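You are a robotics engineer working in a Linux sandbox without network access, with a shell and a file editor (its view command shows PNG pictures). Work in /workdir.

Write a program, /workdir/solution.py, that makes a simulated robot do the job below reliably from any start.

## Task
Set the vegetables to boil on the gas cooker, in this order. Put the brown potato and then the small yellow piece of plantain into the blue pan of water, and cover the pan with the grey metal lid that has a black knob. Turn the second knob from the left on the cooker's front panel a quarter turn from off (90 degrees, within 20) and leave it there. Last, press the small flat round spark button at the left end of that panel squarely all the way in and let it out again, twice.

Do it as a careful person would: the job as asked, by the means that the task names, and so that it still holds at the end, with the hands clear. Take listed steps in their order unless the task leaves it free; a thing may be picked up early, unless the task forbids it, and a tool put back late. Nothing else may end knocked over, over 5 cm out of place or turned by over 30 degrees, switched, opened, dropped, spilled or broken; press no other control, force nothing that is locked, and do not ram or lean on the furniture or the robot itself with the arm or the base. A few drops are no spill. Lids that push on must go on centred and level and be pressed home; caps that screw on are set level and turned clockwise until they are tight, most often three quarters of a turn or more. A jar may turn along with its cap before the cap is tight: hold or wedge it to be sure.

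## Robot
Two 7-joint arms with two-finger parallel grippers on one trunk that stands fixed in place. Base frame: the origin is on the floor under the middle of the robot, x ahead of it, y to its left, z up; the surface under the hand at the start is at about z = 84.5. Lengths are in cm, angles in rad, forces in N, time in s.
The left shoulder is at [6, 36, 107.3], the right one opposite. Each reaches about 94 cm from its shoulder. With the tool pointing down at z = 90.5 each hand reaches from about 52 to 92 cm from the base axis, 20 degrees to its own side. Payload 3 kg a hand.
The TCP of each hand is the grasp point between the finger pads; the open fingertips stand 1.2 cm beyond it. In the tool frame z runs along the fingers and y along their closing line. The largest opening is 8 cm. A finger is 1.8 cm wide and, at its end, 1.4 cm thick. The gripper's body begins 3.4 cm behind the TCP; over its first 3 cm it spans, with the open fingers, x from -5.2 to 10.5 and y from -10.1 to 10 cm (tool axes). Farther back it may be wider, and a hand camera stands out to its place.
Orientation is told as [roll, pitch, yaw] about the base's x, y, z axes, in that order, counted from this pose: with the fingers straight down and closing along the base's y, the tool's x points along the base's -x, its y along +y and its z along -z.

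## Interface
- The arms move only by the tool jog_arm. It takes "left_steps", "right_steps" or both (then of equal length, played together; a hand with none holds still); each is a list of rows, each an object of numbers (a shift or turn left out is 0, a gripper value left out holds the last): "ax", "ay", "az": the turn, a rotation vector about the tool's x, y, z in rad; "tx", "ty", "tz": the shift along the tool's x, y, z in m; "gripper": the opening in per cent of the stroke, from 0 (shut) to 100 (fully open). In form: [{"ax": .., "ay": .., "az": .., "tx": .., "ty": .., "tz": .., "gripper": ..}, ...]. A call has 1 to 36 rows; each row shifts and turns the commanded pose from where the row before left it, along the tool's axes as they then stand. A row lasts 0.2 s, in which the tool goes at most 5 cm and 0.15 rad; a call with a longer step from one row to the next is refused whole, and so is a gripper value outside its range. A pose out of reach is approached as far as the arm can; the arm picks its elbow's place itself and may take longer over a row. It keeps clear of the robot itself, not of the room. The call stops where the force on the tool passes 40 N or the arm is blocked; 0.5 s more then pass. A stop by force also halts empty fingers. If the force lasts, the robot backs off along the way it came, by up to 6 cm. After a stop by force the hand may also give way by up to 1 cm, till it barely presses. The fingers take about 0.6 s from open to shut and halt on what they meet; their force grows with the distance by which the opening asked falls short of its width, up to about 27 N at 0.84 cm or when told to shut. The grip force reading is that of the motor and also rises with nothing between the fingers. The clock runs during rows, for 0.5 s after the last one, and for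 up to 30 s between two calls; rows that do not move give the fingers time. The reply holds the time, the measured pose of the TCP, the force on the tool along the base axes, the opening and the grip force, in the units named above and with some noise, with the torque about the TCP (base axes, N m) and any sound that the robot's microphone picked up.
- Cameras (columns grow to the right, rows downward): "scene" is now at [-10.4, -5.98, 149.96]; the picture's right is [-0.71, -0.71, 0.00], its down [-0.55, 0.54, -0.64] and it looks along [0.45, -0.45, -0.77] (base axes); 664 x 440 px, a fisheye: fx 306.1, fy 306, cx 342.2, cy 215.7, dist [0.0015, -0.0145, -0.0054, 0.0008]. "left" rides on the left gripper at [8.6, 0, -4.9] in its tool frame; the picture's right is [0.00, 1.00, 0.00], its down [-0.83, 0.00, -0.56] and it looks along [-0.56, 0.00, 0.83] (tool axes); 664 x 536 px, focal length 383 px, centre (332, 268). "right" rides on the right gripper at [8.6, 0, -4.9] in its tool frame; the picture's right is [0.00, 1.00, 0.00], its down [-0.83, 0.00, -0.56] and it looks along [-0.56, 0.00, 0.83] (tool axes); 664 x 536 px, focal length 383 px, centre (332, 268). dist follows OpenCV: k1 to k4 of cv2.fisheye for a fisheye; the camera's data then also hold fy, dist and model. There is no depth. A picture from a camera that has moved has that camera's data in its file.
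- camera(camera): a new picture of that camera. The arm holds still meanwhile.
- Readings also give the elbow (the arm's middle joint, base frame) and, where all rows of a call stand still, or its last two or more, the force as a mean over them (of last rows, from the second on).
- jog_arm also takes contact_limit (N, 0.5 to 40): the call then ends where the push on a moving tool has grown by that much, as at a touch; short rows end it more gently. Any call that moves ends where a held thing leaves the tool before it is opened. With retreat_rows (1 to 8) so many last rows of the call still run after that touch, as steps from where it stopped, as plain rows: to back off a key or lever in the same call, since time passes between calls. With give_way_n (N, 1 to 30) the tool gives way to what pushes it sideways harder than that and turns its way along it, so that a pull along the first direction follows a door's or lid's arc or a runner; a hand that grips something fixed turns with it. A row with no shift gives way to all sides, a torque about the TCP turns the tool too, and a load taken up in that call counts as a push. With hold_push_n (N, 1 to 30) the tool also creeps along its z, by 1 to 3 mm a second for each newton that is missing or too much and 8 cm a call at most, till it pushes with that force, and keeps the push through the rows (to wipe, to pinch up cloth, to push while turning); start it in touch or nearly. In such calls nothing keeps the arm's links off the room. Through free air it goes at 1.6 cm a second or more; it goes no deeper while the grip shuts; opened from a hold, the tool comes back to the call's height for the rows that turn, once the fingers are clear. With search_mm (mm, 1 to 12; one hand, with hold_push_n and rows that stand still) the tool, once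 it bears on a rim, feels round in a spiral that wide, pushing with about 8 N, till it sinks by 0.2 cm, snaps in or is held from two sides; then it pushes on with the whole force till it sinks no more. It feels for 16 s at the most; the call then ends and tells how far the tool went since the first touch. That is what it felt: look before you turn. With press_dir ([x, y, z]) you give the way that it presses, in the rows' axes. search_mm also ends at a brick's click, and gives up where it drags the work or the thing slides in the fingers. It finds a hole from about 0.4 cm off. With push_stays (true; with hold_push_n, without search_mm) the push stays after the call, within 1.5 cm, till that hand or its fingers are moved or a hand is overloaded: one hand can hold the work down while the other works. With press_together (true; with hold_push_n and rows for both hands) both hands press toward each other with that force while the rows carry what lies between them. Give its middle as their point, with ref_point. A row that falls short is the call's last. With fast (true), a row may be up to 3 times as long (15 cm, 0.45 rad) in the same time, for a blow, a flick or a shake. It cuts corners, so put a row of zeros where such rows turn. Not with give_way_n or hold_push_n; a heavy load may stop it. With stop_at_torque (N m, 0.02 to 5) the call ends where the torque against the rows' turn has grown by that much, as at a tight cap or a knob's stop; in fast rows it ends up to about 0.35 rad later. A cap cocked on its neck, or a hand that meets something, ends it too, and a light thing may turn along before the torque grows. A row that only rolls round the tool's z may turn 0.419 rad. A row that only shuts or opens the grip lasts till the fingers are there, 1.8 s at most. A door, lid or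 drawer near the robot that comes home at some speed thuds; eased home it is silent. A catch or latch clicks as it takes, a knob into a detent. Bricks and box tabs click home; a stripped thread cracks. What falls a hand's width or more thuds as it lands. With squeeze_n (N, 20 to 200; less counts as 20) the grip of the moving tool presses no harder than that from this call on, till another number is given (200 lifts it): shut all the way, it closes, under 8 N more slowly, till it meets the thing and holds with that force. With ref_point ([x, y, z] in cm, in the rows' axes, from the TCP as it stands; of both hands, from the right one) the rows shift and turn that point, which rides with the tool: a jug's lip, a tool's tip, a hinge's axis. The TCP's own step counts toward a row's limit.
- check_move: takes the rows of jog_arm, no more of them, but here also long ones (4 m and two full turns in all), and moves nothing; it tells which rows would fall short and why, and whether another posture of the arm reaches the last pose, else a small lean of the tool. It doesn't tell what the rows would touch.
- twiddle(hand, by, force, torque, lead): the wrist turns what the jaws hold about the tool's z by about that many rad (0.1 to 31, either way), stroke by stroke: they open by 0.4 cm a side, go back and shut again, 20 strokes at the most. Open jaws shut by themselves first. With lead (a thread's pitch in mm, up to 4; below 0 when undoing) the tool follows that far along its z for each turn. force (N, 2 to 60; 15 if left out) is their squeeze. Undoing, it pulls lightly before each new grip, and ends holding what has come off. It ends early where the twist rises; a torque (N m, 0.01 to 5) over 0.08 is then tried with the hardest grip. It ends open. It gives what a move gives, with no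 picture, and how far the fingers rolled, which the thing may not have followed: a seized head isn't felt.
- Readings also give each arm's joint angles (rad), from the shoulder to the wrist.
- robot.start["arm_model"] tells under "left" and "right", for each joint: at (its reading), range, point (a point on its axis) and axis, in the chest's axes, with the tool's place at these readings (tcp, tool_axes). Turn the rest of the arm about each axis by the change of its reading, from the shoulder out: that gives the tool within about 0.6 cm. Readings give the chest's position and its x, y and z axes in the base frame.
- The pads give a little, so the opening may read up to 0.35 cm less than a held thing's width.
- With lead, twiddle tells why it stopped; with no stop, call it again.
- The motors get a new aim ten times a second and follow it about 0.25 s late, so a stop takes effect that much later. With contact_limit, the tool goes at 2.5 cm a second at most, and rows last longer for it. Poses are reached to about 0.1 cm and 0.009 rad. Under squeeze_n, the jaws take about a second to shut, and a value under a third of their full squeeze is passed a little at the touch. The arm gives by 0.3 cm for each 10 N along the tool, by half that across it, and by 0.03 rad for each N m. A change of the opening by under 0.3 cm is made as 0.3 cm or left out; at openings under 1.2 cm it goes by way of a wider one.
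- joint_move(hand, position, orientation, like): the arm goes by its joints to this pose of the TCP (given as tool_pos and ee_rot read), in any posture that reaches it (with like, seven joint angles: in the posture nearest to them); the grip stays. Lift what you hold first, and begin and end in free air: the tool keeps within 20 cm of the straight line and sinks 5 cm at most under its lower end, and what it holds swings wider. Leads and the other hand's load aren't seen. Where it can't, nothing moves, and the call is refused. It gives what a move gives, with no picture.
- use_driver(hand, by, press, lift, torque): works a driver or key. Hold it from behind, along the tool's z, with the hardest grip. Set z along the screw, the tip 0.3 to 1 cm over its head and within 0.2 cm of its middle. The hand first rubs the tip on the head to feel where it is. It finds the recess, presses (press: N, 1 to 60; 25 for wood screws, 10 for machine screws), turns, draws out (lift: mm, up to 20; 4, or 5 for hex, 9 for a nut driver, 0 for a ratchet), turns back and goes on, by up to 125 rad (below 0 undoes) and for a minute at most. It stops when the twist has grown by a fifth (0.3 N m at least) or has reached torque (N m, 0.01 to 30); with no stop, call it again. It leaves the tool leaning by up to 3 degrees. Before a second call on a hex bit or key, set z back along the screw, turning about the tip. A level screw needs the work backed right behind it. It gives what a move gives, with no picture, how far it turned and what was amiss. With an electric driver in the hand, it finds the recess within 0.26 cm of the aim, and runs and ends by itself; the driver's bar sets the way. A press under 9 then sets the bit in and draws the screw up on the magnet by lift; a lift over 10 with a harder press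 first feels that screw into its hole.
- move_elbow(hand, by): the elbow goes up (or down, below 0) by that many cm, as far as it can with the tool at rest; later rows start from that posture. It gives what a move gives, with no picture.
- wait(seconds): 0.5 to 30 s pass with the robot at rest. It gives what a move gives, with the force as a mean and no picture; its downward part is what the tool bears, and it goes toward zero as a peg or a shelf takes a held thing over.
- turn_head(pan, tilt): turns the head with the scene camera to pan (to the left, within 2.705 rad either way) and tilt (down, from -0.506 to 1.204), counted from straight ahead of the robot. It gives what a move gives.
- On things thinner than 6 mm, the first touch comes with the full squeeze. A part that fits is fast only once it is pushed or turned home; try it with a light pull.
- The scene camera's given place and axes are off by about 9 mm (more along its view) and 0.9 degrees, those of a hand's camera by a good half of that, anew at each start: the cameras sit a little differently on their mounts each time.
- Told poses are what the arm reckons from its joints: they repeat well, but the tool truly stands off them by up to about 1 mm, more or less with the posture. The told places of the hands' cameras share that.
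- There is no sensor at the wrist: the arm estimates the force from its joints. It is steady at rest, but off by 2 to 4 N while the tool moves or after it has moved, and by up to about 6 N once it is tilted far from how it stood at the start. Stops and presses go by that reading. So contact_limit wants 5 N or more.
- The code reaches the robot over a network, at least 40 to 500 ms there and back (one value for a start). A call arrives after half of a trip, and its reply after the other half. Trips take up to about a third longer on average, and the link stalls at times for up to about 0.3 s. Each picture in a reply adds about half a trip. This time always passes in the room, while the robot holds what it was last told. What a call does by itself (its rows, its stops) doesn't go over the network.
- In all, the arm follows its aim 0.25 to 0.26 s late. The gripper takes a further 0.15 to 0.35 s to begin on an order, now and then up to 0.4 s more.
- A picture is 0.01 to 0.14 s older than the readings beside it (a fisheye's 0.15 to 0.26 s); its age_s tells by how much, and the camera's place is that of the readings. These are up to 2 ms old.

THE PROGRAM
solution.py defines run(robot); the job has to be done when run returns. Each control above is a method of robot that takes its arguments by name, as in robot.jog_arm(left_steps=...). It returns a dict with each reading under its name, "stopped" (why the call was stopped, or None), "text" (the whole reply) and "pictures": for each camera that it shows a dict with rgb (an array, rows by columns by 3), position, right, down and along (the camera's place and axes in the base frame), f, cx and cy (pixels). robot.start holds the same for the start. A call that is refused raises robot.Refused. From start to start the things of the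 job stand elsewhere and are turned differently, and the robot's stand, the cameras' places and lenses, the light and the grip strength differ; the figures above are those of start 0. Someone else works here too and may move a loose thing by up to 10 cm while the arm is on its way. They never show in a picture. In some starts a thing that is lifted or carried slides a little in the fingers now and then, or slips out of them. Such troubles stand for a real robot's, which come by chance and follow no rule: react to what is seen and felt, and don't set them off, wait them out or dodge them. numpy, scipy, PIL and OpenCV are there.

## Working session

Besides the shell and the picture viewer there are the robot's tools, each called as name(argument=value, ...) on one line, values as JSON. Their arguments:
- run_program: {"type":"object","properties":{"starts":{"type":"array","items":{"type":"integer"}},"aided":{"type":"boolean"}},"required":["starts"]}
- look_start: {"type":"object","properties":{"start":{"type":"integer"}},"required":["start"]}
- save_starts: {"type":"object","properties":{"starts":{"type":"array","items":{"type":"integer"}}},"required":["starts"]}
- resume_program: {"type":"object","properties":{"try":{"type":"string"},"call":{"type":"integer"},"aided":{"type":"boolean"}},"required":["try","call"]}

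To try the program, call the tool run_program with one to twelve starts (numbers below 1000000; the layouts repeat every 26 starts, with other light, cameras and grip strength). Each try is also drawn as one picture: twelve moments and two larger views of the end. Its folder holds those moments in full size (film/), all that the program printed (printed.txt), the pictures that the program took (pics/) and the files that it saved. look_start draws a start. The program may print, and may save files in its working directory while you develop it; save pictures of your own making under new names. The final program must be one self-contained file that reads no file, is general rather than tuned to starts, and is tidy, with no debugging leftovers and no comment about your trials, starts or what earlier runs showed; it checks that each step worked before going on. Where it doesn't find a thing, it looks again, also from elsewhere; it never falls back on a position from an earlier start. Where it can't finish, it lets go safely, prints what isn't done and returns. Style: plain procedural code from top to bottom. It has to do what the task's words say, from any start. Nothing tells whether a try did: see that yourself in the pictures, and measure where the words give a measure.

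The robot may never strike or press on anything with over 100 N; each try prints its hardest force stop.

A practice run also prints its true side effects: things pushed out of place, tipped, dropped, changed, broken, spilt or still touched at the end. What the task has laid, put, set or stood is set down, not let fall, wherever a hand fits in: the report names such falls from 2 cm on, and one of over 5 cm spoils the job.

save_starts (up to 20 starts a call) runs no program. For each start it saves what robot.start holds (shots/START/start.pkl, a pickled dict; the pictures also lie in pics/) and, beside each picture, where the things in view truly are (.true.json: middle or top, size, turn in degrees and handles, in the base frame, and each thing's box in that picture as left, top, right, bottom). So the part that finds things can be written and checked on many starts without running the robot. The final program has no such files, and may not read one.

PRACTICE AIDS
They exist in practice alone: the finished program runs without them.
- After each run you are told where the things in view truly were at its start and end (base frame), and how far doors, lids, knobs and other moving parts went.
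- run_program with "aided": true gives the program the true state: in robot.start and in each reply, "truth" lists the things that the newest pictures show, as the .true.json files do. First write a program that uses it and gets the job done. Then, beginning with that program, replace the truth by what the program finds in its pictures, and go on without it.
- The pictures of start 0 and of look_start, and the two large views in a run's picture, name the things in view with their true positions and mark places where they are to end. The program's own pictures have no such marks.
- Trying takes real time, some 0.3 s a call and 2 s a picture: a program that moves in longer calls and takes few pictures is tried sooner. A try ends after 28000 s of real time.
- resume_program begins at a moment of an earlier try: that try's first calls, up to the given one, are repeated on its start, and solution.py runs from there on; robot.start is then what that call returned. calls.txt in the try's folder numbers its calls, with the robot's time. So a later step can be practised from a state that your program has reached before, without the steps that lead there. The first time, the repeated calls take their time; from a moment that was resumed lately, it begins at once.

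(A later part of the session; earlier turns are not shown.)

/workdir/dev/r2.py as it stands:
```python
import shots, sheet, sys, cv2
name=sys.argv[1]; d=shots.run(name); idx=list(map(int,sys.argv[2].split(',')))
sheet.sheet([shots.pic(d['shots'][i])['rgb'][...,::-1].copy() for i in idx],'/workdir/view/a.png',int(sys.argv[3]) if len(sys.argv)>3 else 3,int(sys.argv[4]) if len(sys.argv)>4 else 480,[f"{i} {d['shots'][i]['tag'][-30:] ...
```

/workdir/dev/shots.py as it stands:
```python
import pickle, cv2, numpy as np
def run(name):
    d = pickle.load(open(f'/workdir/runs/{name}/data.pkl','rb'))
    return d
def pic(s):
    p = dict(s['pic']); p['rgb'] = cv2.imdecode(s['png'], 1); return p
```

```bash
cd /workdir/runs; grep -v " joint \|glimpse\|pan_rim" 131_start306/log.txt | sed 's/the force on the tool changed by.*//' | cut -c1-170 | sed -n '52,135p'
```

```text
49 pic 11 right put_in_pan>view_pan>look_round>snap
   = pan_handle -> [-0.0, -1.0, 0.0] cpu 0.1
   = reach -> {'hand': 'left', 'cost': 1.0, 'total': 2.35} cpu 1.3
62 t96 jog_a l locate>inspect>look_round>jog [32.6, 43.8, 100.6] w 7.99 0.1 F [-2.2, 1.4, 0.2] 
63 pic 12 left put_in_pan>locate>inspect>look_round>snap
   = sight plantain -> {'place': [34.85, 39.19, 89.9]} cpu 0.1
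64 t98 jog_a l locate>inspect>look_round>jog [31.9, 35.3, 100.6] w 7.99 0.1 F [-1.4, 1.7, -0.1] 
65 pic 13 left put_in_pan>locate>inspect>look_round>snap
   = sight plantain -> {'place': [34.9, 39.38, 89.9]} cpu 0.1
66 t100 jog_a l locate>inspect>look_round>jog [25.0, 39.8, 99.7] w 7.99 0.1 F [-1.5, 1.4, -0.9] 
67 pic 14 left put_in_pan>locate>inspect>look_round>snap
   = sight plantain -> {'place': [35.07, 39.28, 89.9]} cpu 0.1
   = measure plantain -> {'place': [34.92, 39.28, 90.07], 'closing': None} cpu 0.0
   = reach -> {'hand': 'left', 'firm': True, 'cost': 2.65, 'total': 4.41} cpu 0.2
70 pic 15 left put_in_pan>take>still_there>snap
   = sight plantain -> {'place': [34.83, 39.23, 90.07]} cpu 0.1
   = still_there left plantain -> True cpu 0.7
71 t107 jog_a l take>set_fingers [31.5, 39.6, 99.4] w 6.01 0.1 F [-0.7, 0.1, 0.1] 
72 t108 jog_a l take>jog [32.8, 39.4, 95.8] w 6.01 0.1 F [-2.0, 1.1, 0.3] 
73 pic 16 left put_in_pan>take>still_there>snap
   = sight plantain -> {'place': [37.95, 36.2, 90.07]} cpu 0.1
   = still_there left plantain -> False cpu 0.1
74 t109 jog_a l take>release>set_fingers [32.8, 39.4, 95.7] w 7.0 0.1 F [-1.9, 1.0, -0.4] 
75 t110 jog_a l take>release>jog [31.6, 39.5, 99.4] w 7.0 0.0 F [-1.1, 0.0, -1.7] 
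76 t111 jog_a l take>release>set_fingers [31.6, 39.5, 99.4] w 7.99 0.1 F [-1.2, 0.6, -1.5] 
   = reach -> {'hand': 'left', 'cost': 2.0, 'total': 2.45} cpu 0.1
78 t114 jog_a l locate>inspect>look_round>jog [33.9, 40.7, 99.8] w 7.99 0.0 F [-1.9, 2.1, -1.8] 
79 pic 17 left put_in_pan>locate>inspect>look_round>snap
   = sight plantain -> {'place': [40.57, 33.74, 90.07]} cpu 0.1
80 t117 jog_a l locate>inspect>look_round>reach_view>reach>jog [36.6, 38.7, 99.9] w 7.99 0.0 F [-1.0, 0.7, -0.3] 
   = reach -> {'hand': 'left', 'cost': 2.0, 'total': 2.13} cpu 0.1
81 t118 jog_a l locate>inspect>look_round>jog [36.6, 38.2, 99.8] w 7.99 0.0 F [-1.9, 1.9, 0.6] 
82 pic 18 left put_in_pan>locate>inspect>look_round>snap
   = sight plantain -> {'place': [40.52, 33.71, 90.07]} cpu 0.1
83 t120 jog_a l locate>inspect>look_round>jog [35.6, 30.1, 99.9] w 7.99 0.2 F [-1.5, 1.6, 0.7] 
84 pic 19 left put_in_pan>locate>inspect>look_round>snap
   = sight plantain -> {'place': [40.57, 33.96, 90.07]} cpu 0.1
85 t122 jog_a l locate>inspect>look_round>jog [28.9, 35.1, 99.3] w 7.99 0.0 F [-0.3, 0.8, -0.6] 
86 pic 20 left put_in_pan>locate>inspect>look_round>snap
   = sight plantain -> {'place': [40.52, 33.85, 90.07]} cpu 0.1
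   = measure plantain -> {'place': [40.49, 33.84, 90.07], 'closing': None} cpu 0.0
   = reach -> None cpu 0.2
87 t124 jog_a l locate>inspect>look_round>reach_view>reach>jog [36.5, 38.7, 99.9] w 7.99 0.0 F [-2.6, 0.6, 1.0] 
   = reach -> {'hand': 'left', 'cost': 2.0, 'total': 2.46} cpu 0.1
88 t125 jog_a l locate>inspect>look_round>jog [36.5, 38.5, 99.9] w 7.99 0.1 F [-1.8, 1.2, 0.9] 
89 pic 21 left put_in_pan>locate>inspect>look_round>snap
   = sight plantain -> {'place': [40.54, 33.71, 90.07]} cpu 0.1
90 t126 jog_a l locate>inspect>look_round>jog [35.6, 30.1, 99.8] w 7.99 0.0 F [-1.5, 1.7, -0.6] 
91 pic 22 left put_in_pan>locate>inspect>look_round>snap
   = sight plantain -> {'place': [40.57, 33.96, 90.07]} cpu 0.1
92 t128 jog_a l locate>inspect>look_round>jog [28.9, 35.3, 99.3] w 7.99 0.2 F [-1.5, 1.0, -0.7] 
93 pic 23 left put_in_pan>locate>inspect>look_round>snap
   = sight plantain -> {'place': [40.5, 33.9, 90.07]} cpu 0.1
   = measure plantain -> {'place': [40.5, 33.86, 90.05], 'closing': None} cpu 0.0
   = reach -> None cpu 0.2
94 t130 jog_a l locate>inspect>look_round>reach_view>reach>jog [36.5, 38.6, 99.8] w 7.99 0.0 F [-1.7, 1.4, 0.1] 
   = reach -> {'hand': 'left', 'cost': 2.0, 'total': 2.47} cpu 0.1
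95 t131 jog_a l locate>inspect>look_round>jog [36.5, 38.6, 99.8] w 7.99 0.1 F [-1.5, 2.3, -0.1] 
96 pic 24 left put_in_pan>locate>inspect>look_round>snap
   = sight plantain -> {'place': [40.54, 33.67, 90.05]} cpu 0.1
97 t132 jog_a l locate>inspect>look_round>jog [35.6, 30.2, 100.0] w 7.99 0.1 F [-1.4, 0.7, -0.2] 
98 pic 25 left put_in_pan>locate>inspect>look_round>snap
   = sight plantain -> {'place': [40.56, 33.95, 90.05]} cpu 0.1
99 t134 jog_a l locate>inspect>look_round>jog [28.8, 35.2, 99.2] w 7.99 0.0 F [-0.3, 1.7, -0.3] 
100 pic 26 left put_in_pan>locate>inspect>look_round>snap
   = sight plantain -> {'place': [40.56, 33.91, 90.05]} cpu 0.1
   = measure plantain -> {'place': [40.49, 33.85, 90.12], 'closing': None} cpu 0.0
   = reach -> None cpu 0.2
101 t136 jog_a l locate>inspect>look_round>reach_view>reach>jog [36.5, 38.7, 100.0] w 7.99 0.0 F [-2.1, 1.1, 0.8] 
   = reach -> {'hand': 'left', 'cost': 2.0, 'total': 2.48} cpu 0.1
102 t137 jog_a l locate>inspect>look_round>jog [36.5, 38.5, 99.8] w 7.99 0.0 F [-1.2, 1.3, 0.1] 
103 pic 27 left put_in_pan>locate>inspect>look_round>snap
   = sight plantain -> {'place': [40.54, 33.71, 90.12]} cpu 0.1
104 t139 jog_a l locate>inspect>look_round>jog [35.5, 30.3, 99.9] w 7.99 0.0 F [-1.4, 2.7, -0.4] 
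105 pic 28 left put_in_pan>locate>inspect>look_round>snap
   = sight plantain -> {'place': [40.57, 33.94, 90.12]} cpu 0.1
106 t141 jog_a l locate>inspect>look_round>jog [28.8, 35.2, 99.4] w 7.99 0.0 F [-1.8, 2.3, 0.3] 
107 pic 29 left put_in_pan>locate>inspect>look_round>snap
   = sight plantain -> {'place': [40.47, 33.87, 90.12]} cpu 0.1
   = measure plantain -> {'place': [40.5, 33.84, 90.06], 'closing': None} cpu 0.0
   = reach -> None cpu 0.2
108 t143 jog_a l locate>inspect>look_round>reach_view>reach>jog [36.6, 38.5, 99.9] w 7.99 0.0 F [-2.2, 1.8, -0.4] 
   = reach -> {'hand': 'left', 'cost': 2.0, 'total': 2.46} cpu 0.1
109 t144 jog_a l locate>inspect>look_round>jog [36.5, 38.5, 99.8] w 7.99 0.1 F [-2.6, 1.8, -1.7] 
```

```bash
cd /workdir/dev; python r2.py 131_start334 21,24,25,26,27,31 3 440; cp ../view/a.png ../view/b.png; python r2.py 131_start306 14,15,16,17,18,20 3 440; sed -n 197,201p ../runs/131_start334/log.txt; grep -h "close_gently" ../runs/12[4-7]_*/log.txt ../runs/13[01]_*/log.txt | grep wait | sed 's/.*\] w/w/; s/F .*//' | sort | awk '{printf "%s/%s ", $2,$3}'
```

```text
98 t138 jog_a l take>close_gently>set_fingers [15.7, 32.1, 91.1] w 3.1 0.1 F [0.7, 0.2, 0.1] STOP stopped in row 1 (left hand): the held thing left the tool; the commanded pose is now the measured one
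99 t140 wait l take>close_gently [15.7, 32.1, 91.1] w 3.1 0.0 F [0.7, 0.3, 0.2] 
100 t141 jog_a l take>close_gently>set_fingers [15.7, 32.1, 91.2] w 2.66 17.2 F [-1.0, 0.8, 3.8] 
101 t143 wait l take>close_gently [15.7, 32.1, 91.2] w 2.66 16.9 F [-0.8, 0.9, 3.7] 
102 t145 jog_a l take>jog [15.8, 32.1, 91.8] w 2.53 16.6 F [0.7, 0.7, -0.6] 
2.66/16.9 3.1/0.0 3.25/9.7 3.28/8.7 3.29/10.5 3.29/10.6 3.29/10.8 3.29/9.5 3.3/10.3 3.3/10.5 3.3/10.6 3.3/10.7 3.3/10.7 3.3/8.2 3.3/9.8 3.31/10.4 3.31/9.5 3.32/10.4 3.33/10.6 3.33/10.9 3.33/10.9 3.33/11.0 3.33/11.1 3.33/11.4 3.33/8.7 3.33/9.1 3.33/9.4 3.33/9.6 3.33/9.6 3.33/9.9 3.34/11.9 3.34/6.8 3.34/8.3 3.34/8.8 3.34/9.1 3.34/9.2 3.34/9.4 3.34/9.9 3.35/10.3 3.35/7.7 3.35/8.2 3.35/8.6 3.36/10.1 3.36/10.2 3.36/10.3 3.36/7.7 3.36/8.1 3.36/8.7 3.36/8.7 3.36/8.8 3.36/9.0 3.36/9.8 3.36/9.9 3.37/10.5 3.37/9.3 3.37/9.4 3.38/11.1 3.38/9.4 3.39/6.6 3.39/8.7 3.39/9.1 3.39/9.1 3.42/7.4 3.42/7.9 
```

View /workdir/view/b.png

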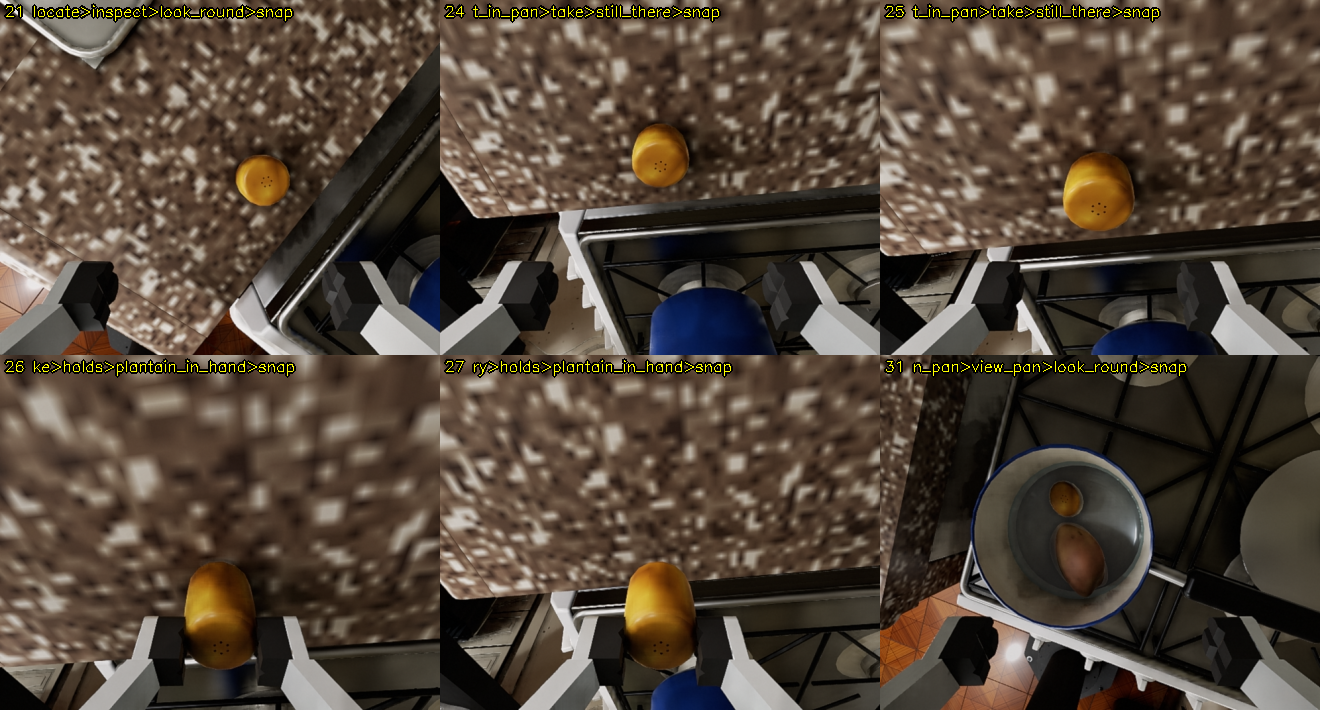

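View /workdir/view/a.png

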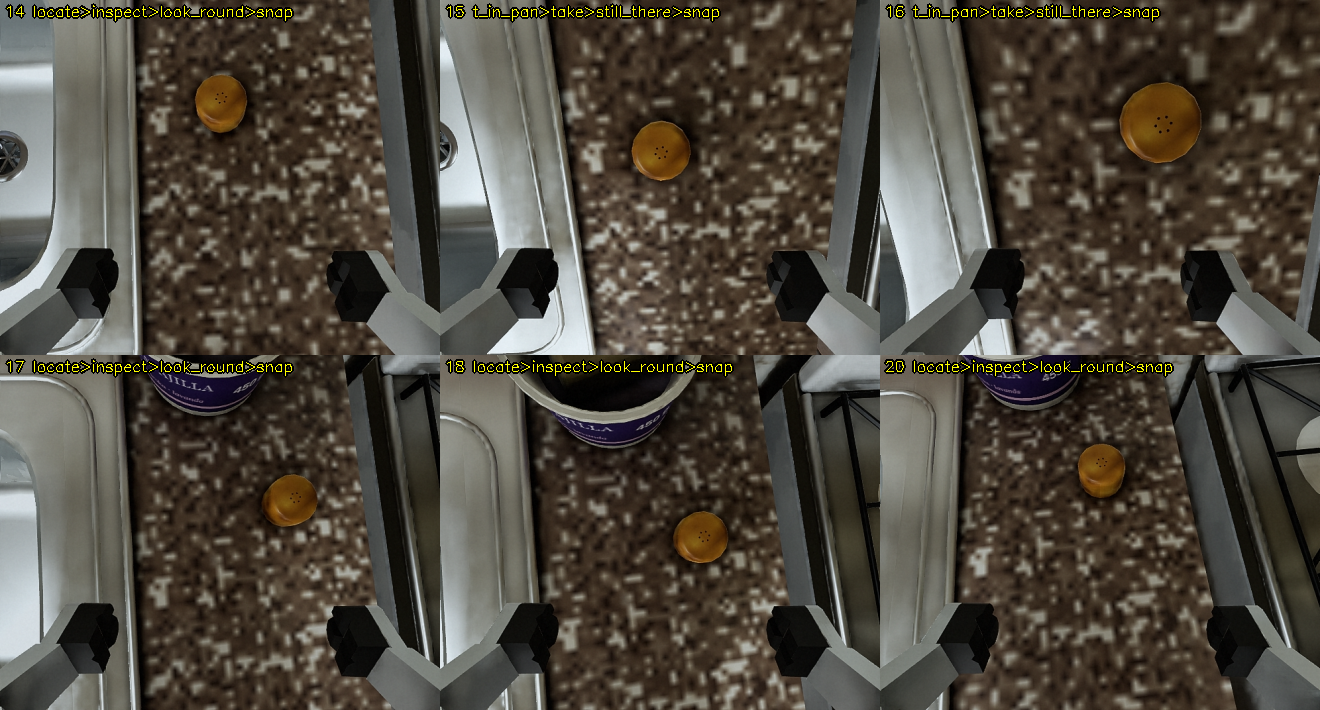

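```bash
cd /workdir/dev; ls -lt | head -40; ls -lt src; cat src/x_exp9.py src/x_exp10.py; ls /workdir/*.md /workdir/dev/*.md /workdir/dev/*.txt 2>/dev/null
```

```text
total 2552
-rw-r--r-- 1 agent agent    1689 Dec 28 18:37 w12.py
-rw-r--r-- 1 agent agent    6855 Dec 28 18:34 fake.py
-rw-r--r-- 1 agent agent     683 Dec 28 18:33 w19.py
-rw-r--r-- 1 agent agent    1383 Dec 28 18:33 w18.py
-rw-r--r-- 1 agent agent     681 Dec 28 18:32 w17.py
-rw-r--r-- 1 agent agent    1182 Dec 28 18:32 w16.py
-rw-r--r-- 1 agent agent    1061 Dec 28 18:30 w15.py
-rw-r--r-- 1 agent agent     403 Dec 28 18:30 w14.py
-rw-r--r-- 1 agent agent    1449 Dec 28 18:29 w13.py
-rw-r--r-- 1 agent agent   71992 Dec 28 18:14 sol_127.py
-rw-r--r-- 1 agent agent    1617 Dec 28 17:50 w11.py
-rw-r--r-- 1 agent agent    1278 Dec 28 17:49 w10.py
-rw-r--r-- 1 agent agent     958 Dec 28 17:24 w9.py
-rw-r--r-- 1 agent agent     379 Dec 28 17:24 w8.py
-rw-r--r-- 1 agent agent    1533 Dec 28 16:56 w7.py
-rw-r--r-- 1 agent agent    1284 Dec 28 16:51 w6.py
-rw-r--r-- 1 agent agent    1456 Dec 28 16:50 w5.py
-rw-r--r-- 1 agent agent     869 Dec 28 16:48 w4.py
-rw-r--r-- 1 agent agent     946 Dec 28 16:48 w3.py
-rw-r--r-- 1 agent agent    1485 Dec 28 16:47 w2.py
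-rw-r--r-- 1 agent agent    1105 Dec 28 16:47 w1.py
-rw-r--r-- 1 agent agent       0 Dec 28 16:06 queue.txt
drwxr-xr-x 2 agent agent    4096 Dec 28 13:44 src
-rw-r--r-- 1 agent agent     610 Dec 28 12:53 gap.py
-rw-r--r-- 1 agent agent     433 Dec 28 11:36 strip.py
-rw-r--r-- 1 agent agent    1173 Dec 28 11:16 t25.py
-rw-r--r-- 1 agent agent     320 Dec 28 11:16 t26.py
-rw-r--r-- 1 agent agent    1250 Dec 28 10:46 t13b.py
-rw-r--r-- 1 agent agent     749 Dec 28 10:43 t13.py
-rw-r--r-- 1 agent agent    1476 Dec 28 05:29 e3.py
-rwxr-xr-x 1 agent agent     606 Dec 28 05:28 ev.sh
-rw-r--r-- 1 agent agent    1428 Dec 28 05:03 r3.py
-rw-r--r-- 1 agent agent    3746 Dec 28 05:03 e2.py
-rw-r--r-- 1 agent agent    5234 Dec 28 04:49 e1.py
-rw-r--r-- 1 agent agent     347 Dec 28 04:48 r2.py
-rw-r--r-- 1 agent agent    1378 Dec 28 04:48 r1.py
-rw-r--r-- 1 agent agent     728 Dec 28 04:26 v14.py
-rwxr-xr-x 1 agent agent     123 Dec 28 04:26 all.sh
-rw-r--r-- 1 agent agent     447 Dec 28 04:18 v13.py
total 136
-rw-r--r-- 1 agent agent 18179 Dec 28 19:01 g_job.py
-rw-r--r-- 1 agent agent  3750 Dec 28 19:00 z_debug.py
-rw-r--r-- 1 agent agent  8659 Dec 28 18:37 d3_things.py
-rw-r--r-- 1 agent agent 10384 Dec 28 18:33 b_plan.py
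-rw-r--r-- 1 agent agent  5194 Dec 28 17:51 d1_cam.py
-rw-r--r-- 1 agent agent  9105 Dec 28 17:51 e_ways.py
-rw-r--r-- 1 agent agent  4231 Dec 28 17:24 d2_hob.py
-rw-r--r-- 1 agent agent  5017 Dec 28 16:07 c_move.py
-rw-r--r-- 1 agent agent  7156 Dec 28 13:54 x_exp9.py
-rw-r--r-- 1 agent agent   832 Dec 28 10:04 x_exp10.py
-rw-r--r-- 1 agent agent  1117 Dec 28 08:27 x_exp8.py
-rw-r--r-- 1 agent agent  8060 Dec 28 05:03 a_kin.py
-rw-r--r-- 1 agent agent  1643 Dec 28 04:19 x_exp7.py
-rw-r--r-- 1 agent agent  1058 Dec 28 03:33 x_exp6.py
-rw-r--r-- 1 agent agent  1920 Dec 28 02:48 x_exp5.py
-rw-r--r-- 1 agent agent   984 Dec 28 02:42 x_exp4.py
-rw-r--r-- 1 agent agent  2819 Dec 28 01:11 f_truth.py
-rw-r--r-- 1 agent agent  6950 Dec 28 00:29 x_exp3.py
import os, fcntl, time, numpy as np
def run(robot):
    try:
        with open("/workdir/dev/queue.txt", "r+") as f:
            fcntl.flock(f, fcntl.LOCK_EX); L = f.read().split("\n"); v = L[0]; f.seek(0); f.truncate(); f.write("\n".join(L[1:]))
    except Exception as e:
        print("no queue", e); return
    H = "right" if robot.start["right_gripper_width"] < 7 or v.startswith("H=\"right") else "left"
    def rd(r): return f"{r[H+'_gripper_width']}/{r[H+'_grip_force']}" + ("!" if r["stopped"] else "")
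    T = [robot.start["time"]]; out = [v, "=>"]
    def log(r): out.append(f"{r['time']-T[0]:.1f}s {rd(r)};"); T[0] = r["time"]; return r
    def row(w): return {"gripper": w / 8 * 100}
    def g(*ws, **k): return log(robot.jog_arm(**{H + "_steps": [row(w) if w is not None else {} for w in ws]}, **k))
    def wait(s=1.0): return log(robot.wait(seconds=s))
    def tw(**k):
        r = log(robot.twiddle(hand=H, **k)); out.append(r["text"][:300].replace("\n", "|")); return r
    def sleep(s): time.sleep(s)
    def y(d): return log(robot.jog_arm(**{H + "_steps": [{"ty": d / 300}] * 3}))
    def ga(w, **k): return log(robot.jog_arm(**{H + "_steps": [dict(row(w), tz=-0.001)]}, **k))
    def film(n):
        for i in range(n):
            r = robot.camera(camera=H)
            pass
    def jog(rows, **k): return robot.jog_arm(**{H + "_steps": rows}, **k)
    def cycles(n, pre, ask, lift=True, seed=0, **k):
        rng = np.random.default_rng(seed); roll = 0; side = 0
        for i in range(n):
            if pre: jog([row(pre)], **k)
            time.sleep(rng.uniform(0, 0.1))
            r = jog([row(ask)], **k); a = f"{r[H+'_gripper_width']:.2f}/{r[H+'_grip_force']:.0f}"
            if not r["stopped"] and lift:
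                r2 = jog([{"tz": -0.01}] * 3 + [{"tx": 0.015}] * 2 + [{"tx": -0.015}] * 2 + [{"tz": 0.01}] * 3)
            else: r2 = robot.wait(seconds=0.8)
            bad = r["stopped"] or r2["stopped"] or r[H+'_grip_force'] > 15 or r2[H+'_grip_force'] < 0.8
            out.append(a + (f"({rd(r)} {rd(r2)})" if bad else ""))
            if r["stopped"] or r2["stopped"] or r[H+'_grip_force'] > 15: out.append(f"KICK at {i}"); return
            jog([row(5.0)])
            new = rng.uniform(-0.5, 0.5); d = rng.uniform(0, 0.3) * (-1 if side > 0 else 1); side += d
            jog([{"az": (new - roll) / 4}] * 4 + [{"ty": d / 100}]); roll = new
    def flick(n, ask, pre=3.85, seed=0):
        rng = np.random.default_rng(seed); res = []
        for i in range(n):
            jog([row(pre)]); time.sleep(rng.uniform(0, 0.1))
            r = jog([row(ask)])
            r2 = jog([{"tz": -0.002}] * 5 + [{"tz": 0.002}] * 5)
            if r2["stopped"]:
                jog([{"tz": (r2[H + "_tool_pos"][2] - r[H + "_tool_pos"][2]) / 100}])
            res.append(f"{r[H+'_gripper_width']:.2f}/{r[H+'_grip_force']:.0f}" + "!" * bool(r["stopped"]) + "?" * bool(r2["stopped"]))
            if max(r[H+'_grip_force'], r2[H+'_grip_force']) > 14 or r2[H+'_grip_force'] < 0.6 and i > 0 and (r["stopped"] or r2["stopped"]): out.append(" ".join(res) + " KICK"); return False
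        out.append(f"\n z{r[H + '_tool_pos'][2]}: " + " ".join(res)); jog([row(5.0)]); return True
    def dz(d): jog([{"tz": d / 200}] * 2)
    def dx(d): jog([{"tx": d / 200}] * 2)
    def acyc(n, ask, frm=6.0, idle=2.0, seed=0, how="sleep", **k):
        rng = np.random.default_rng(seed); roll = 0; side = 0
        for i in range(n):
            time.sleep(rng.uniform(0, 0.1))
            if how == "sync": jog([{"tz": -0.001}])
            t = robot.wait(seconds=0.5)["time"] if how == "sync" else 0
            r = jog([dict(row(ask), tz=-0.001)] if how != "sync" else [row(ask)], **k)
            if how == "sync": out.append(f"{r['time']-t:.1f}s")
            if how == "sleep": time.sleep(idle); r2 = robot.wait(seconds=0.5)
            else: r2 = robot.wait(seconds=idle + 0.5)
            out.append(f"{r[H+'_gripper_width']:.1f}>{r2[H+'_gripper_width']:.2f}/{r2[H+'_grip_force']:.0f}" + "!" * bool(r["stopped"]) + "?" * bool(r2["stopped"]))
            if not 1.5 < r2[H+'_grip_force'] < 15: out.append(f"KICK at {i}"); return
            jog([row(frm)])
            new = rng.uniform(-0.3, 0.3); d = rng.uniform(0, 0.25) * (-1 if side > 0 else 1); side += d
            jog([{"az": (new - roll) / 2}] * 2 + [{"ty": d / 100, "tz": 0.001}]); roll = new
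    def cyc(n, ask, frm=6.0, seed=0, rollamp=0.0, yamp=0.0, sq=20, **k):
        rng = np.random.default_rng(seed); roll = 0; side = 0; seen = []
        for i in range(n):
            jog([row(frm)], squeeze_n=200)
            new = rng.uniform(-rollamp, rollamp); d = rng.uniform(0, yamp) * (-1 if side > 0 else 1); side += d
            if rollamp or yamp: jog([{"az": (new - roll) / 2}] * 2 + [{"ty": d / 100}]); roll = new
            time.sleep(rng.uniform(0, 0.1))
            r = jog([row(ask)], squeeze_n=sq); r2 = robot.wait(seconds=1.0)
            seen.append(f"{r2[H+'_gripper_width']:.2f}/{r2[H+'_grip_force']:.0f}" + "!" * bool(r["stopped"]))
            if not 1.5 < r2[H+'_grip_force'] < 15: out.append(f"{seen[:2]} {seen[-3:]} stops {sum('!' in x for x in seen)} KICK at {i} roll {roll:.2f} d {d:.2f}"); return False
        out.append(f"{seen[:2]} {seen[-2:]} stops {sum('!' in x for x in seen)} none in {n};"); return True
    def lcyc(n, asks, frm=6.0, seed=0, rollamp=0.3, yamp=0.25, lift=True, **k):
        rng = np.random.default_rng(seed); roll = 0; side = 0
        for i in range(n):
            ask = asks[i % len(asks)]
            time.sleep(rng.uniform(0, 0.1))
            r = jog([row(ask)], **k); r1 = robot.wait(seconds=0.8); r2 = r1
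            if lift:
                r2 = jog([{"tz": -0.005}] * 3 + [{"tx": 0.015}] * 1 + [{"tx": -0.015}] * 1)
                jog([{"tz": (r2[H + "_tool_pos"][2] - r[H + "_tool_pos"][2]) / 300 / 0.96}] * 3)
            out.append(f"{r1[H+'_gripper_width']*100-300:.0f}/{r1[H+'_grip_force']:.0f}" + "!" * bool(r["stopped"]) + "?" * bool(lift and r2["stopped"]) + "L" * (r2[H+'_grip_force'] < 0.7))
            if r[H+'_grip_force'] > 15 or r1[H+'_grip_force'] > 15 or r1[H+'_grip_force'] < 0.7: out.append(f"KICK at {i} {rd(r)} {rd(r1)} {rd(r2)}"); return False
            jog([row(frm)])
            new = rng.uniform(-rollamp, rollamp); d = rng.uniform(0, yamp) * (-1 if side > 0 else 1); side += d
            jog([{"az": (new - roll) / 2}] * 2 + [{"ty": d / 100}]); roll = new
        return True
    def wedge(n, ask, seed=0, yamp=0.0):
        rng = np.random.default_rng(seed)
        for i in range(n):
            jog([row(3.9)]); jog([row(5.0)]); d = rng.uniform(-yamp, yamp)
            jog([{"tz": -0.008, "ty": d / 300}] * 3); jog([row(ask)])
            r0 = robot.wait(seconds=0.5)
            r = jog([{"tz": 0.002}] * 12); r2 = robot.wait(seconds=0.8)
            r3 = jog([{"tz": -0.005}] * 3); jog([{"tz": 0.005}] * 3)
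            out.append(f"{d:.2f} {rd(r0)} {rd(r)} Fz{r[H+'_contact_force'][2]-r0[H+'_contact_force'][2]:.1f} z{r[H+'_tool_pos'][2]} {rd(r2)} up {rd(r3)};")
            if r["stopped"] or not 1 < r3[H+'_grip_force'] < 15: return
    exec(v, dict(locals()))
    print(*out)
import time, numpy as np
def run(robot):
    H = "right" if robot.start["right_gripper_width"] < 7 else "left"
    def jog(rows, **k): return robot.jog_arm(**{H + "_steps": rows}, **k)
    def g(w, **k): return jog([{"gripper": w / 8 * 100}], **k)
    def rd(r): return f"{r[H+'_gripper_width']:.2f}/{r[H+'_grip_force']:.0f}" + ("!" if r["stopped"] else "")
    time.sleep(0.035)
    out = [rd(g(3.2))]
    for i in range(46):
        s = (i * 0.618 % 1) * 0.2
        t = g(6)["time"]
        if 20 <= i < 40: t = jog([{"ty": 0.003 * (-1) ** i}])["time"]
        ask = 3.2 if i < 40 else 3.2 - 0.12 * (i - 39)
        time.sleep(s)
        r = g(ask)
        out.append(f"{'y' * (20 <= i < 40)}{s*100:.0f}:{r['time']-t:.1f}:{rd(r)}")
        if r[H + "_grip_force"] < 4 or r[H + "_grip_force"] > 14: break
    g(6)
    print(*out)
/workdir/dev/queue.txt
```

```bash
cd /workdir/dev; cat all.sh; wc -l src/*.py; cat src/e_ways.py
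```

```text
#!/bin/bash
cd /workdir/dev; ./mk.sh a_kin.py b_plan.py c_move.py d1_cam.py d2_hob.py d3_things.py e_ways.py g_job.py "$@"
  181 src/a_kin.py
  198 src/b_plan.py
  111 src/c_move.py
   94 src/d1_cam.py
   78 src/d2_hob.py
  151 src/d3_things.py
  176 src/e_ways.py
   45 src/f_truth.py
  418 src/g_job.py
   19 src/x_exp10.py
   82 src/x_exp3.py
   12 src/x_exp4.py
   28 src/x_exp5.py
   13 src/x_exp6.py
   20 src/x_exp7.py
   23 src/x_exp8.py
  105 src/x_exp9.py
   53 src/z_debug.py
 1807 total
# ---------------------------------------------------------------- ways to take and place things

# Radius and height over the thing's place of the upright cylinders that cover it.
SHAPES = {"potato": ((3.7, 2.9),), "plantain": ((1.9, 1.5),), "pan": ((7.1, 0.0),), "lid": ((8.3, -2.0), (1.6, 0.6))}
HANDLE_REACH, LID_RADIUS = 20.0, 8.3
APPROACH_GAP = {"potato": 8.0, "plantain": 6.0, "lid": 5.5}


def hand_axes(closing, pitch=0.0, roll=0.0):
    """Fingers down and closing along a heading, then leant about that line and across it."""
    return turn(UP * (closing - np.pi / 2)) @ TOOL_DOWN @ turn([0, pitch, 0]) @ turn([roll, 0, 0])


def bearing(hand, point):
    offset = point - SHOULDER * MIRROR[hand]
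    return np.arctan2(offset[1], offset[0])


def leanings(hand, point, closing, pitches):
    """Tool axes that close along a heading and lean back toward the hand's shoulder, with their pitch."""
    side = np.sign(heading(bearing(hand, point)) @ hand_axes(closing)[:, 0])
    return [(hand_axes(closing, side * pitch), pitch) for pitch in np.radians(pitches)]


def viewing_pose(eye, target, down):
    """The tool pose that has its camera at the eye, aimed at the target, with the picture's down toward `down`."""
    along = unit(target - eye)
    right = unit(np.cross(down, along))
    axes = np.stack([right, np.cross(along, right), along], 1) @ CAMERA_AXES.T
    return eye - axes @ CAMERA_PLACE, axes


def top_views(target, hands, spread=6.0):
    """Ways to see a place from three sides above it or, with no spread, just once."""
    ways = []
    for hand in hands:
        outward = bearing(hand, target)
        for height, back in itertools.product((19, 16), (0, 4, 8, 12)):
            for angle in outward + np.radians(range(0, 360, 45)):
                eye = target + height * UP - back * heading(outward)
                poses = [viewing_pose(eye + shift, target + 0.6 * shift - heading(angle), -heading(angle))
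                         for shift in spread * heading(angle + np.radians([60, -60, 180]))]
                ways.append(dict(hand=hand, poses=poses if spread else poses[:1], cost=0.5 * (back + 19 - height)))
    return ways


def panel_views(world, target, hands):
    ways = []
    for hand in hands:
        for rise in np.radians([35, 45, 55]):
            for side in np.radians([0, -20, 20]):
                eye = target + 21 * world["axes"] @ (np.sin(rise) * UP - np.cos(rise) * heading(side))
                for down in (UP, -UP):
                    ways.append(dict(hand=hand, poses=[viewing_pose(eye, target, down)], cost=3 * rise + 3 * abs(side)))
    return ways


def vegetable_grips(world, name, hands):
    thing, ways = world["things"][name], []
    for hand in hands:
        outward = bearing(hand, thing["place"])
        spare, shorts = (0.0, (0.0, 0.7, 1.3, 1.8, 2.2)) if name == "potato" else (0.95, (0.0,))
        if thing.get("closing") is not None:
            turns = np.radians([0, -15, 15, -30, 30, -45, 45, -65, 65, 90])
            closings = [(thing["closing"] + t + flip, abs(t)) for t in turns for flip in (0, np.pi)]
        else:
            closings = [(outward + t, 0.0) for t in np.radians(range(0, 360, 30))]
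        for closing, askew in closings:
            for axes, pitch in leanings(hand, thing["place"], closing, (0, 10, 20, 30, 38, 44, 50, 56, 62)):
                for short in shorts:
                    grip = backed((thing["place"], axes), spare + short)
                    lifted = shifted(grip, 6 * UP - 4 * np.sin(pitch) * heading(outward))
                    ways.append(dict(hand=hand, poses=[backed(grip, 9), grip, lifted], firm=not short and askew < 0.3,
                                     cost=7 * askew ** 2 + 4 * pitch ** 2 + 2 * pitch + 6 * short))
    return ways


def nearer_spots(world, hand, place):
    """Level shifts from a place to spots on the counter nearer to a hand's shoulder, with their costs."""
    shifts = []
    for u, v in itertools.product(range(8, 36, 3), (34, 37, 40)):
        shift = to_base(world, (u, v, place[2])) - place
        gain = -shift @ heading(bearing(hand, place))
        crowding = sum(max(10 - apart(place + shift, thing["place"]), 0) for thing in world["things"].values())
        if gain > 3:
            shifts.append((shift, crowding + 0.2 * np.linalg.norm(shift) - 0.5 * min(gain, 14)))
    return shifts


def pan_drops(world, name, hands, hang=0.0):
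    """Ways to lower a vegetable into the pan, off its middle, till the hand is just over the rim.

    Hang is how far beyond the grasp point the vegetable's middle is.
    """
    rim, ways = world["things"]["pan"]["place"], []
    for hand in hands:
        for closing in np.radians(range(0, 360, 20)):
            for side in (-1, 1):
                spot = rim + side * (2.0 if name == "potato" else 3.0) * heading(closing + np.pi / 2)
                crowding = sum(3 * max(5.0 - apart(spot, place), 0) for place in world["in pan"].values())
                for axes, pitch in leanings(hand, spot, closing, (0, 6, 12, 18, 24)):
                    low = (spot - (3.2 * np.cos(pitch) - 2.9 * np.sin(pitch)) * UP, axes)
                    over = (spot + (6.5 + hang) * UP, axes)
                    ways.append(dict(hand=hand, poses=[over, low], cost=14 * pitch + crowding))
    return ways


def lid_slides(world):
    """Level shifts that bring the lid out from under the pan's handle, shortest first."""
    knob, pan = world["things"]["lid"]["place"], world["things"]["pan"]
    rim = pan["place"]
    tip = rim + HANDLE_REACH * pan.get("handle", 0)
    slides = np.array([np.zeros(3)] + [length * heading(angle) for length in (2, 3.5, 5, 6.5)
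                                       for angle in np.radians(range(0, 360, 15))])
    body, handle = [(*rim[:2], *rim[:2], 7.1, 0, 200)], [(*rim[:2], *tip[:2], 1.3, 0, 200)]
    free = slab_distance(knob + slides, body + handle) > LID_RADIUS + 1.0
    away = slab_distance(knob + slides / 2, body) > min(LID_RADIUS + 1.0, slab_distance(knob, body))
    fitting = slides[free & (away | ~slides.any(1))]
    return fitting if len(fitting) and knob[2] < PAN_RIM else slides[:1]


def lid_ways(world, name):
    knob, rim, ways = world["things"][name]["place"], world["things"]["pan"]["place"], []
    for hand in HANDS:
        outward = heading(bearing(hand, knob))
        slide = min(lid_slides(world), key=lambda slide: np.linalg.norm(slide) + 1.5 * slide @ outward)
        for closing, short in itertools.product(np.radians(np.arange(0, 360, 7.5)), (0.3, 0.7)):
            for axes, pitch in leanings(hand, knob, closing, (0, 8, 14, 19, 24, 29, 35, 42)):
                grip = (knob + short * UP, axes)
                free = shifted(grip, 1.2 * UP + slide)
                high, over = ((at_height(place, PAN_RIM + 6.2 + short), axes) for place in (free[0], rim))
                poses = [backed(grip, 8), grip, shifted(grip, 1.2 * UP), free, high, over,
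                         shifted(over, -3.5 * UP), backed(over, 1.0)]
                ways.append(dict(hand=hand, poses=poses, cost=8 * pitch ** 2 + 3 * pitch + 6 * (short - 0.3)))
    return ways


def panel_axes(world, roll, pitch=0.0, swing=0.0):
    """Fingers into the panel and closing level, rolled clockwise, then leant about and across the closing line."""
    inward, left = world["axes"] @ PANEL_IN, world["axes"][:, 1]
    square = np.stack([np.cross(left, inward), left, inward], 1)
    return square @ turn([0, 0, roll]) @ turn([0, pitch, 0]) @ turn([swing, 0, 0])


def panel_leans(world):
    """Small turns that raise a hand at the panel or swing it sideways, with their angles."""
    inward, left = world["axes"] @ PANEL_IN, world["axes"][:, 1]
    return [(np.eye(3), 0.0)] + [(turn(lean * turn(inward * side) @ left), lean)
                                 for lean in np.radians([6, 10, 14, 19, 25]) for side in np.radians(range(-90, 91, 30))]


def knob_ways(world, now, by):
    inward, ways = world["axes"] @ PANEL_IN, []
    for hand in HANDS:
        for lean, angle in panel_leans(world):
            middle = to_base(world, KNOB) - (1.6 + 1.6 * angle) * inward
            for flip in (0, np.pi):
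                arc = [(middle, lean @ panel_axes(world, now + flip + share * by)) for share in (0, 0.5, 1)]
                before, after = (shifted(backed(pose, 2.4), 12 * (inward @ pose[1][:, 0]) * pose[1][:, 0])
                                 for pose in (arc[0], arc[-1]))
                ways.append(dict(hand=hand, poses=[before, *arc, after], cost=25 * angle ** 2 + 4 * angle))
    return ways


def button_ways(world):
    inward, ways = world["axes"] @ PANEL_IN, []
    for hand in HANDS:
        for roll in np.radians(range(0, 360, 20)):
            for pitch in np.radians([0, -10, 10, -20, 20, -30, 30]):
                axes = panel_axes(world, roll, pitch)
                touch = (to_base(world, BUTTON) - 1.2 * axes[:, 2], axes)
                poses = [shifted(touch, depth * inward) for depth in (-3, -0.6, 0.4)]
                ways.append(dict(hand=hand, poses=poses, cost=30 * pitch ** 2 + 6 * abs(pitch)))
    return ways
```

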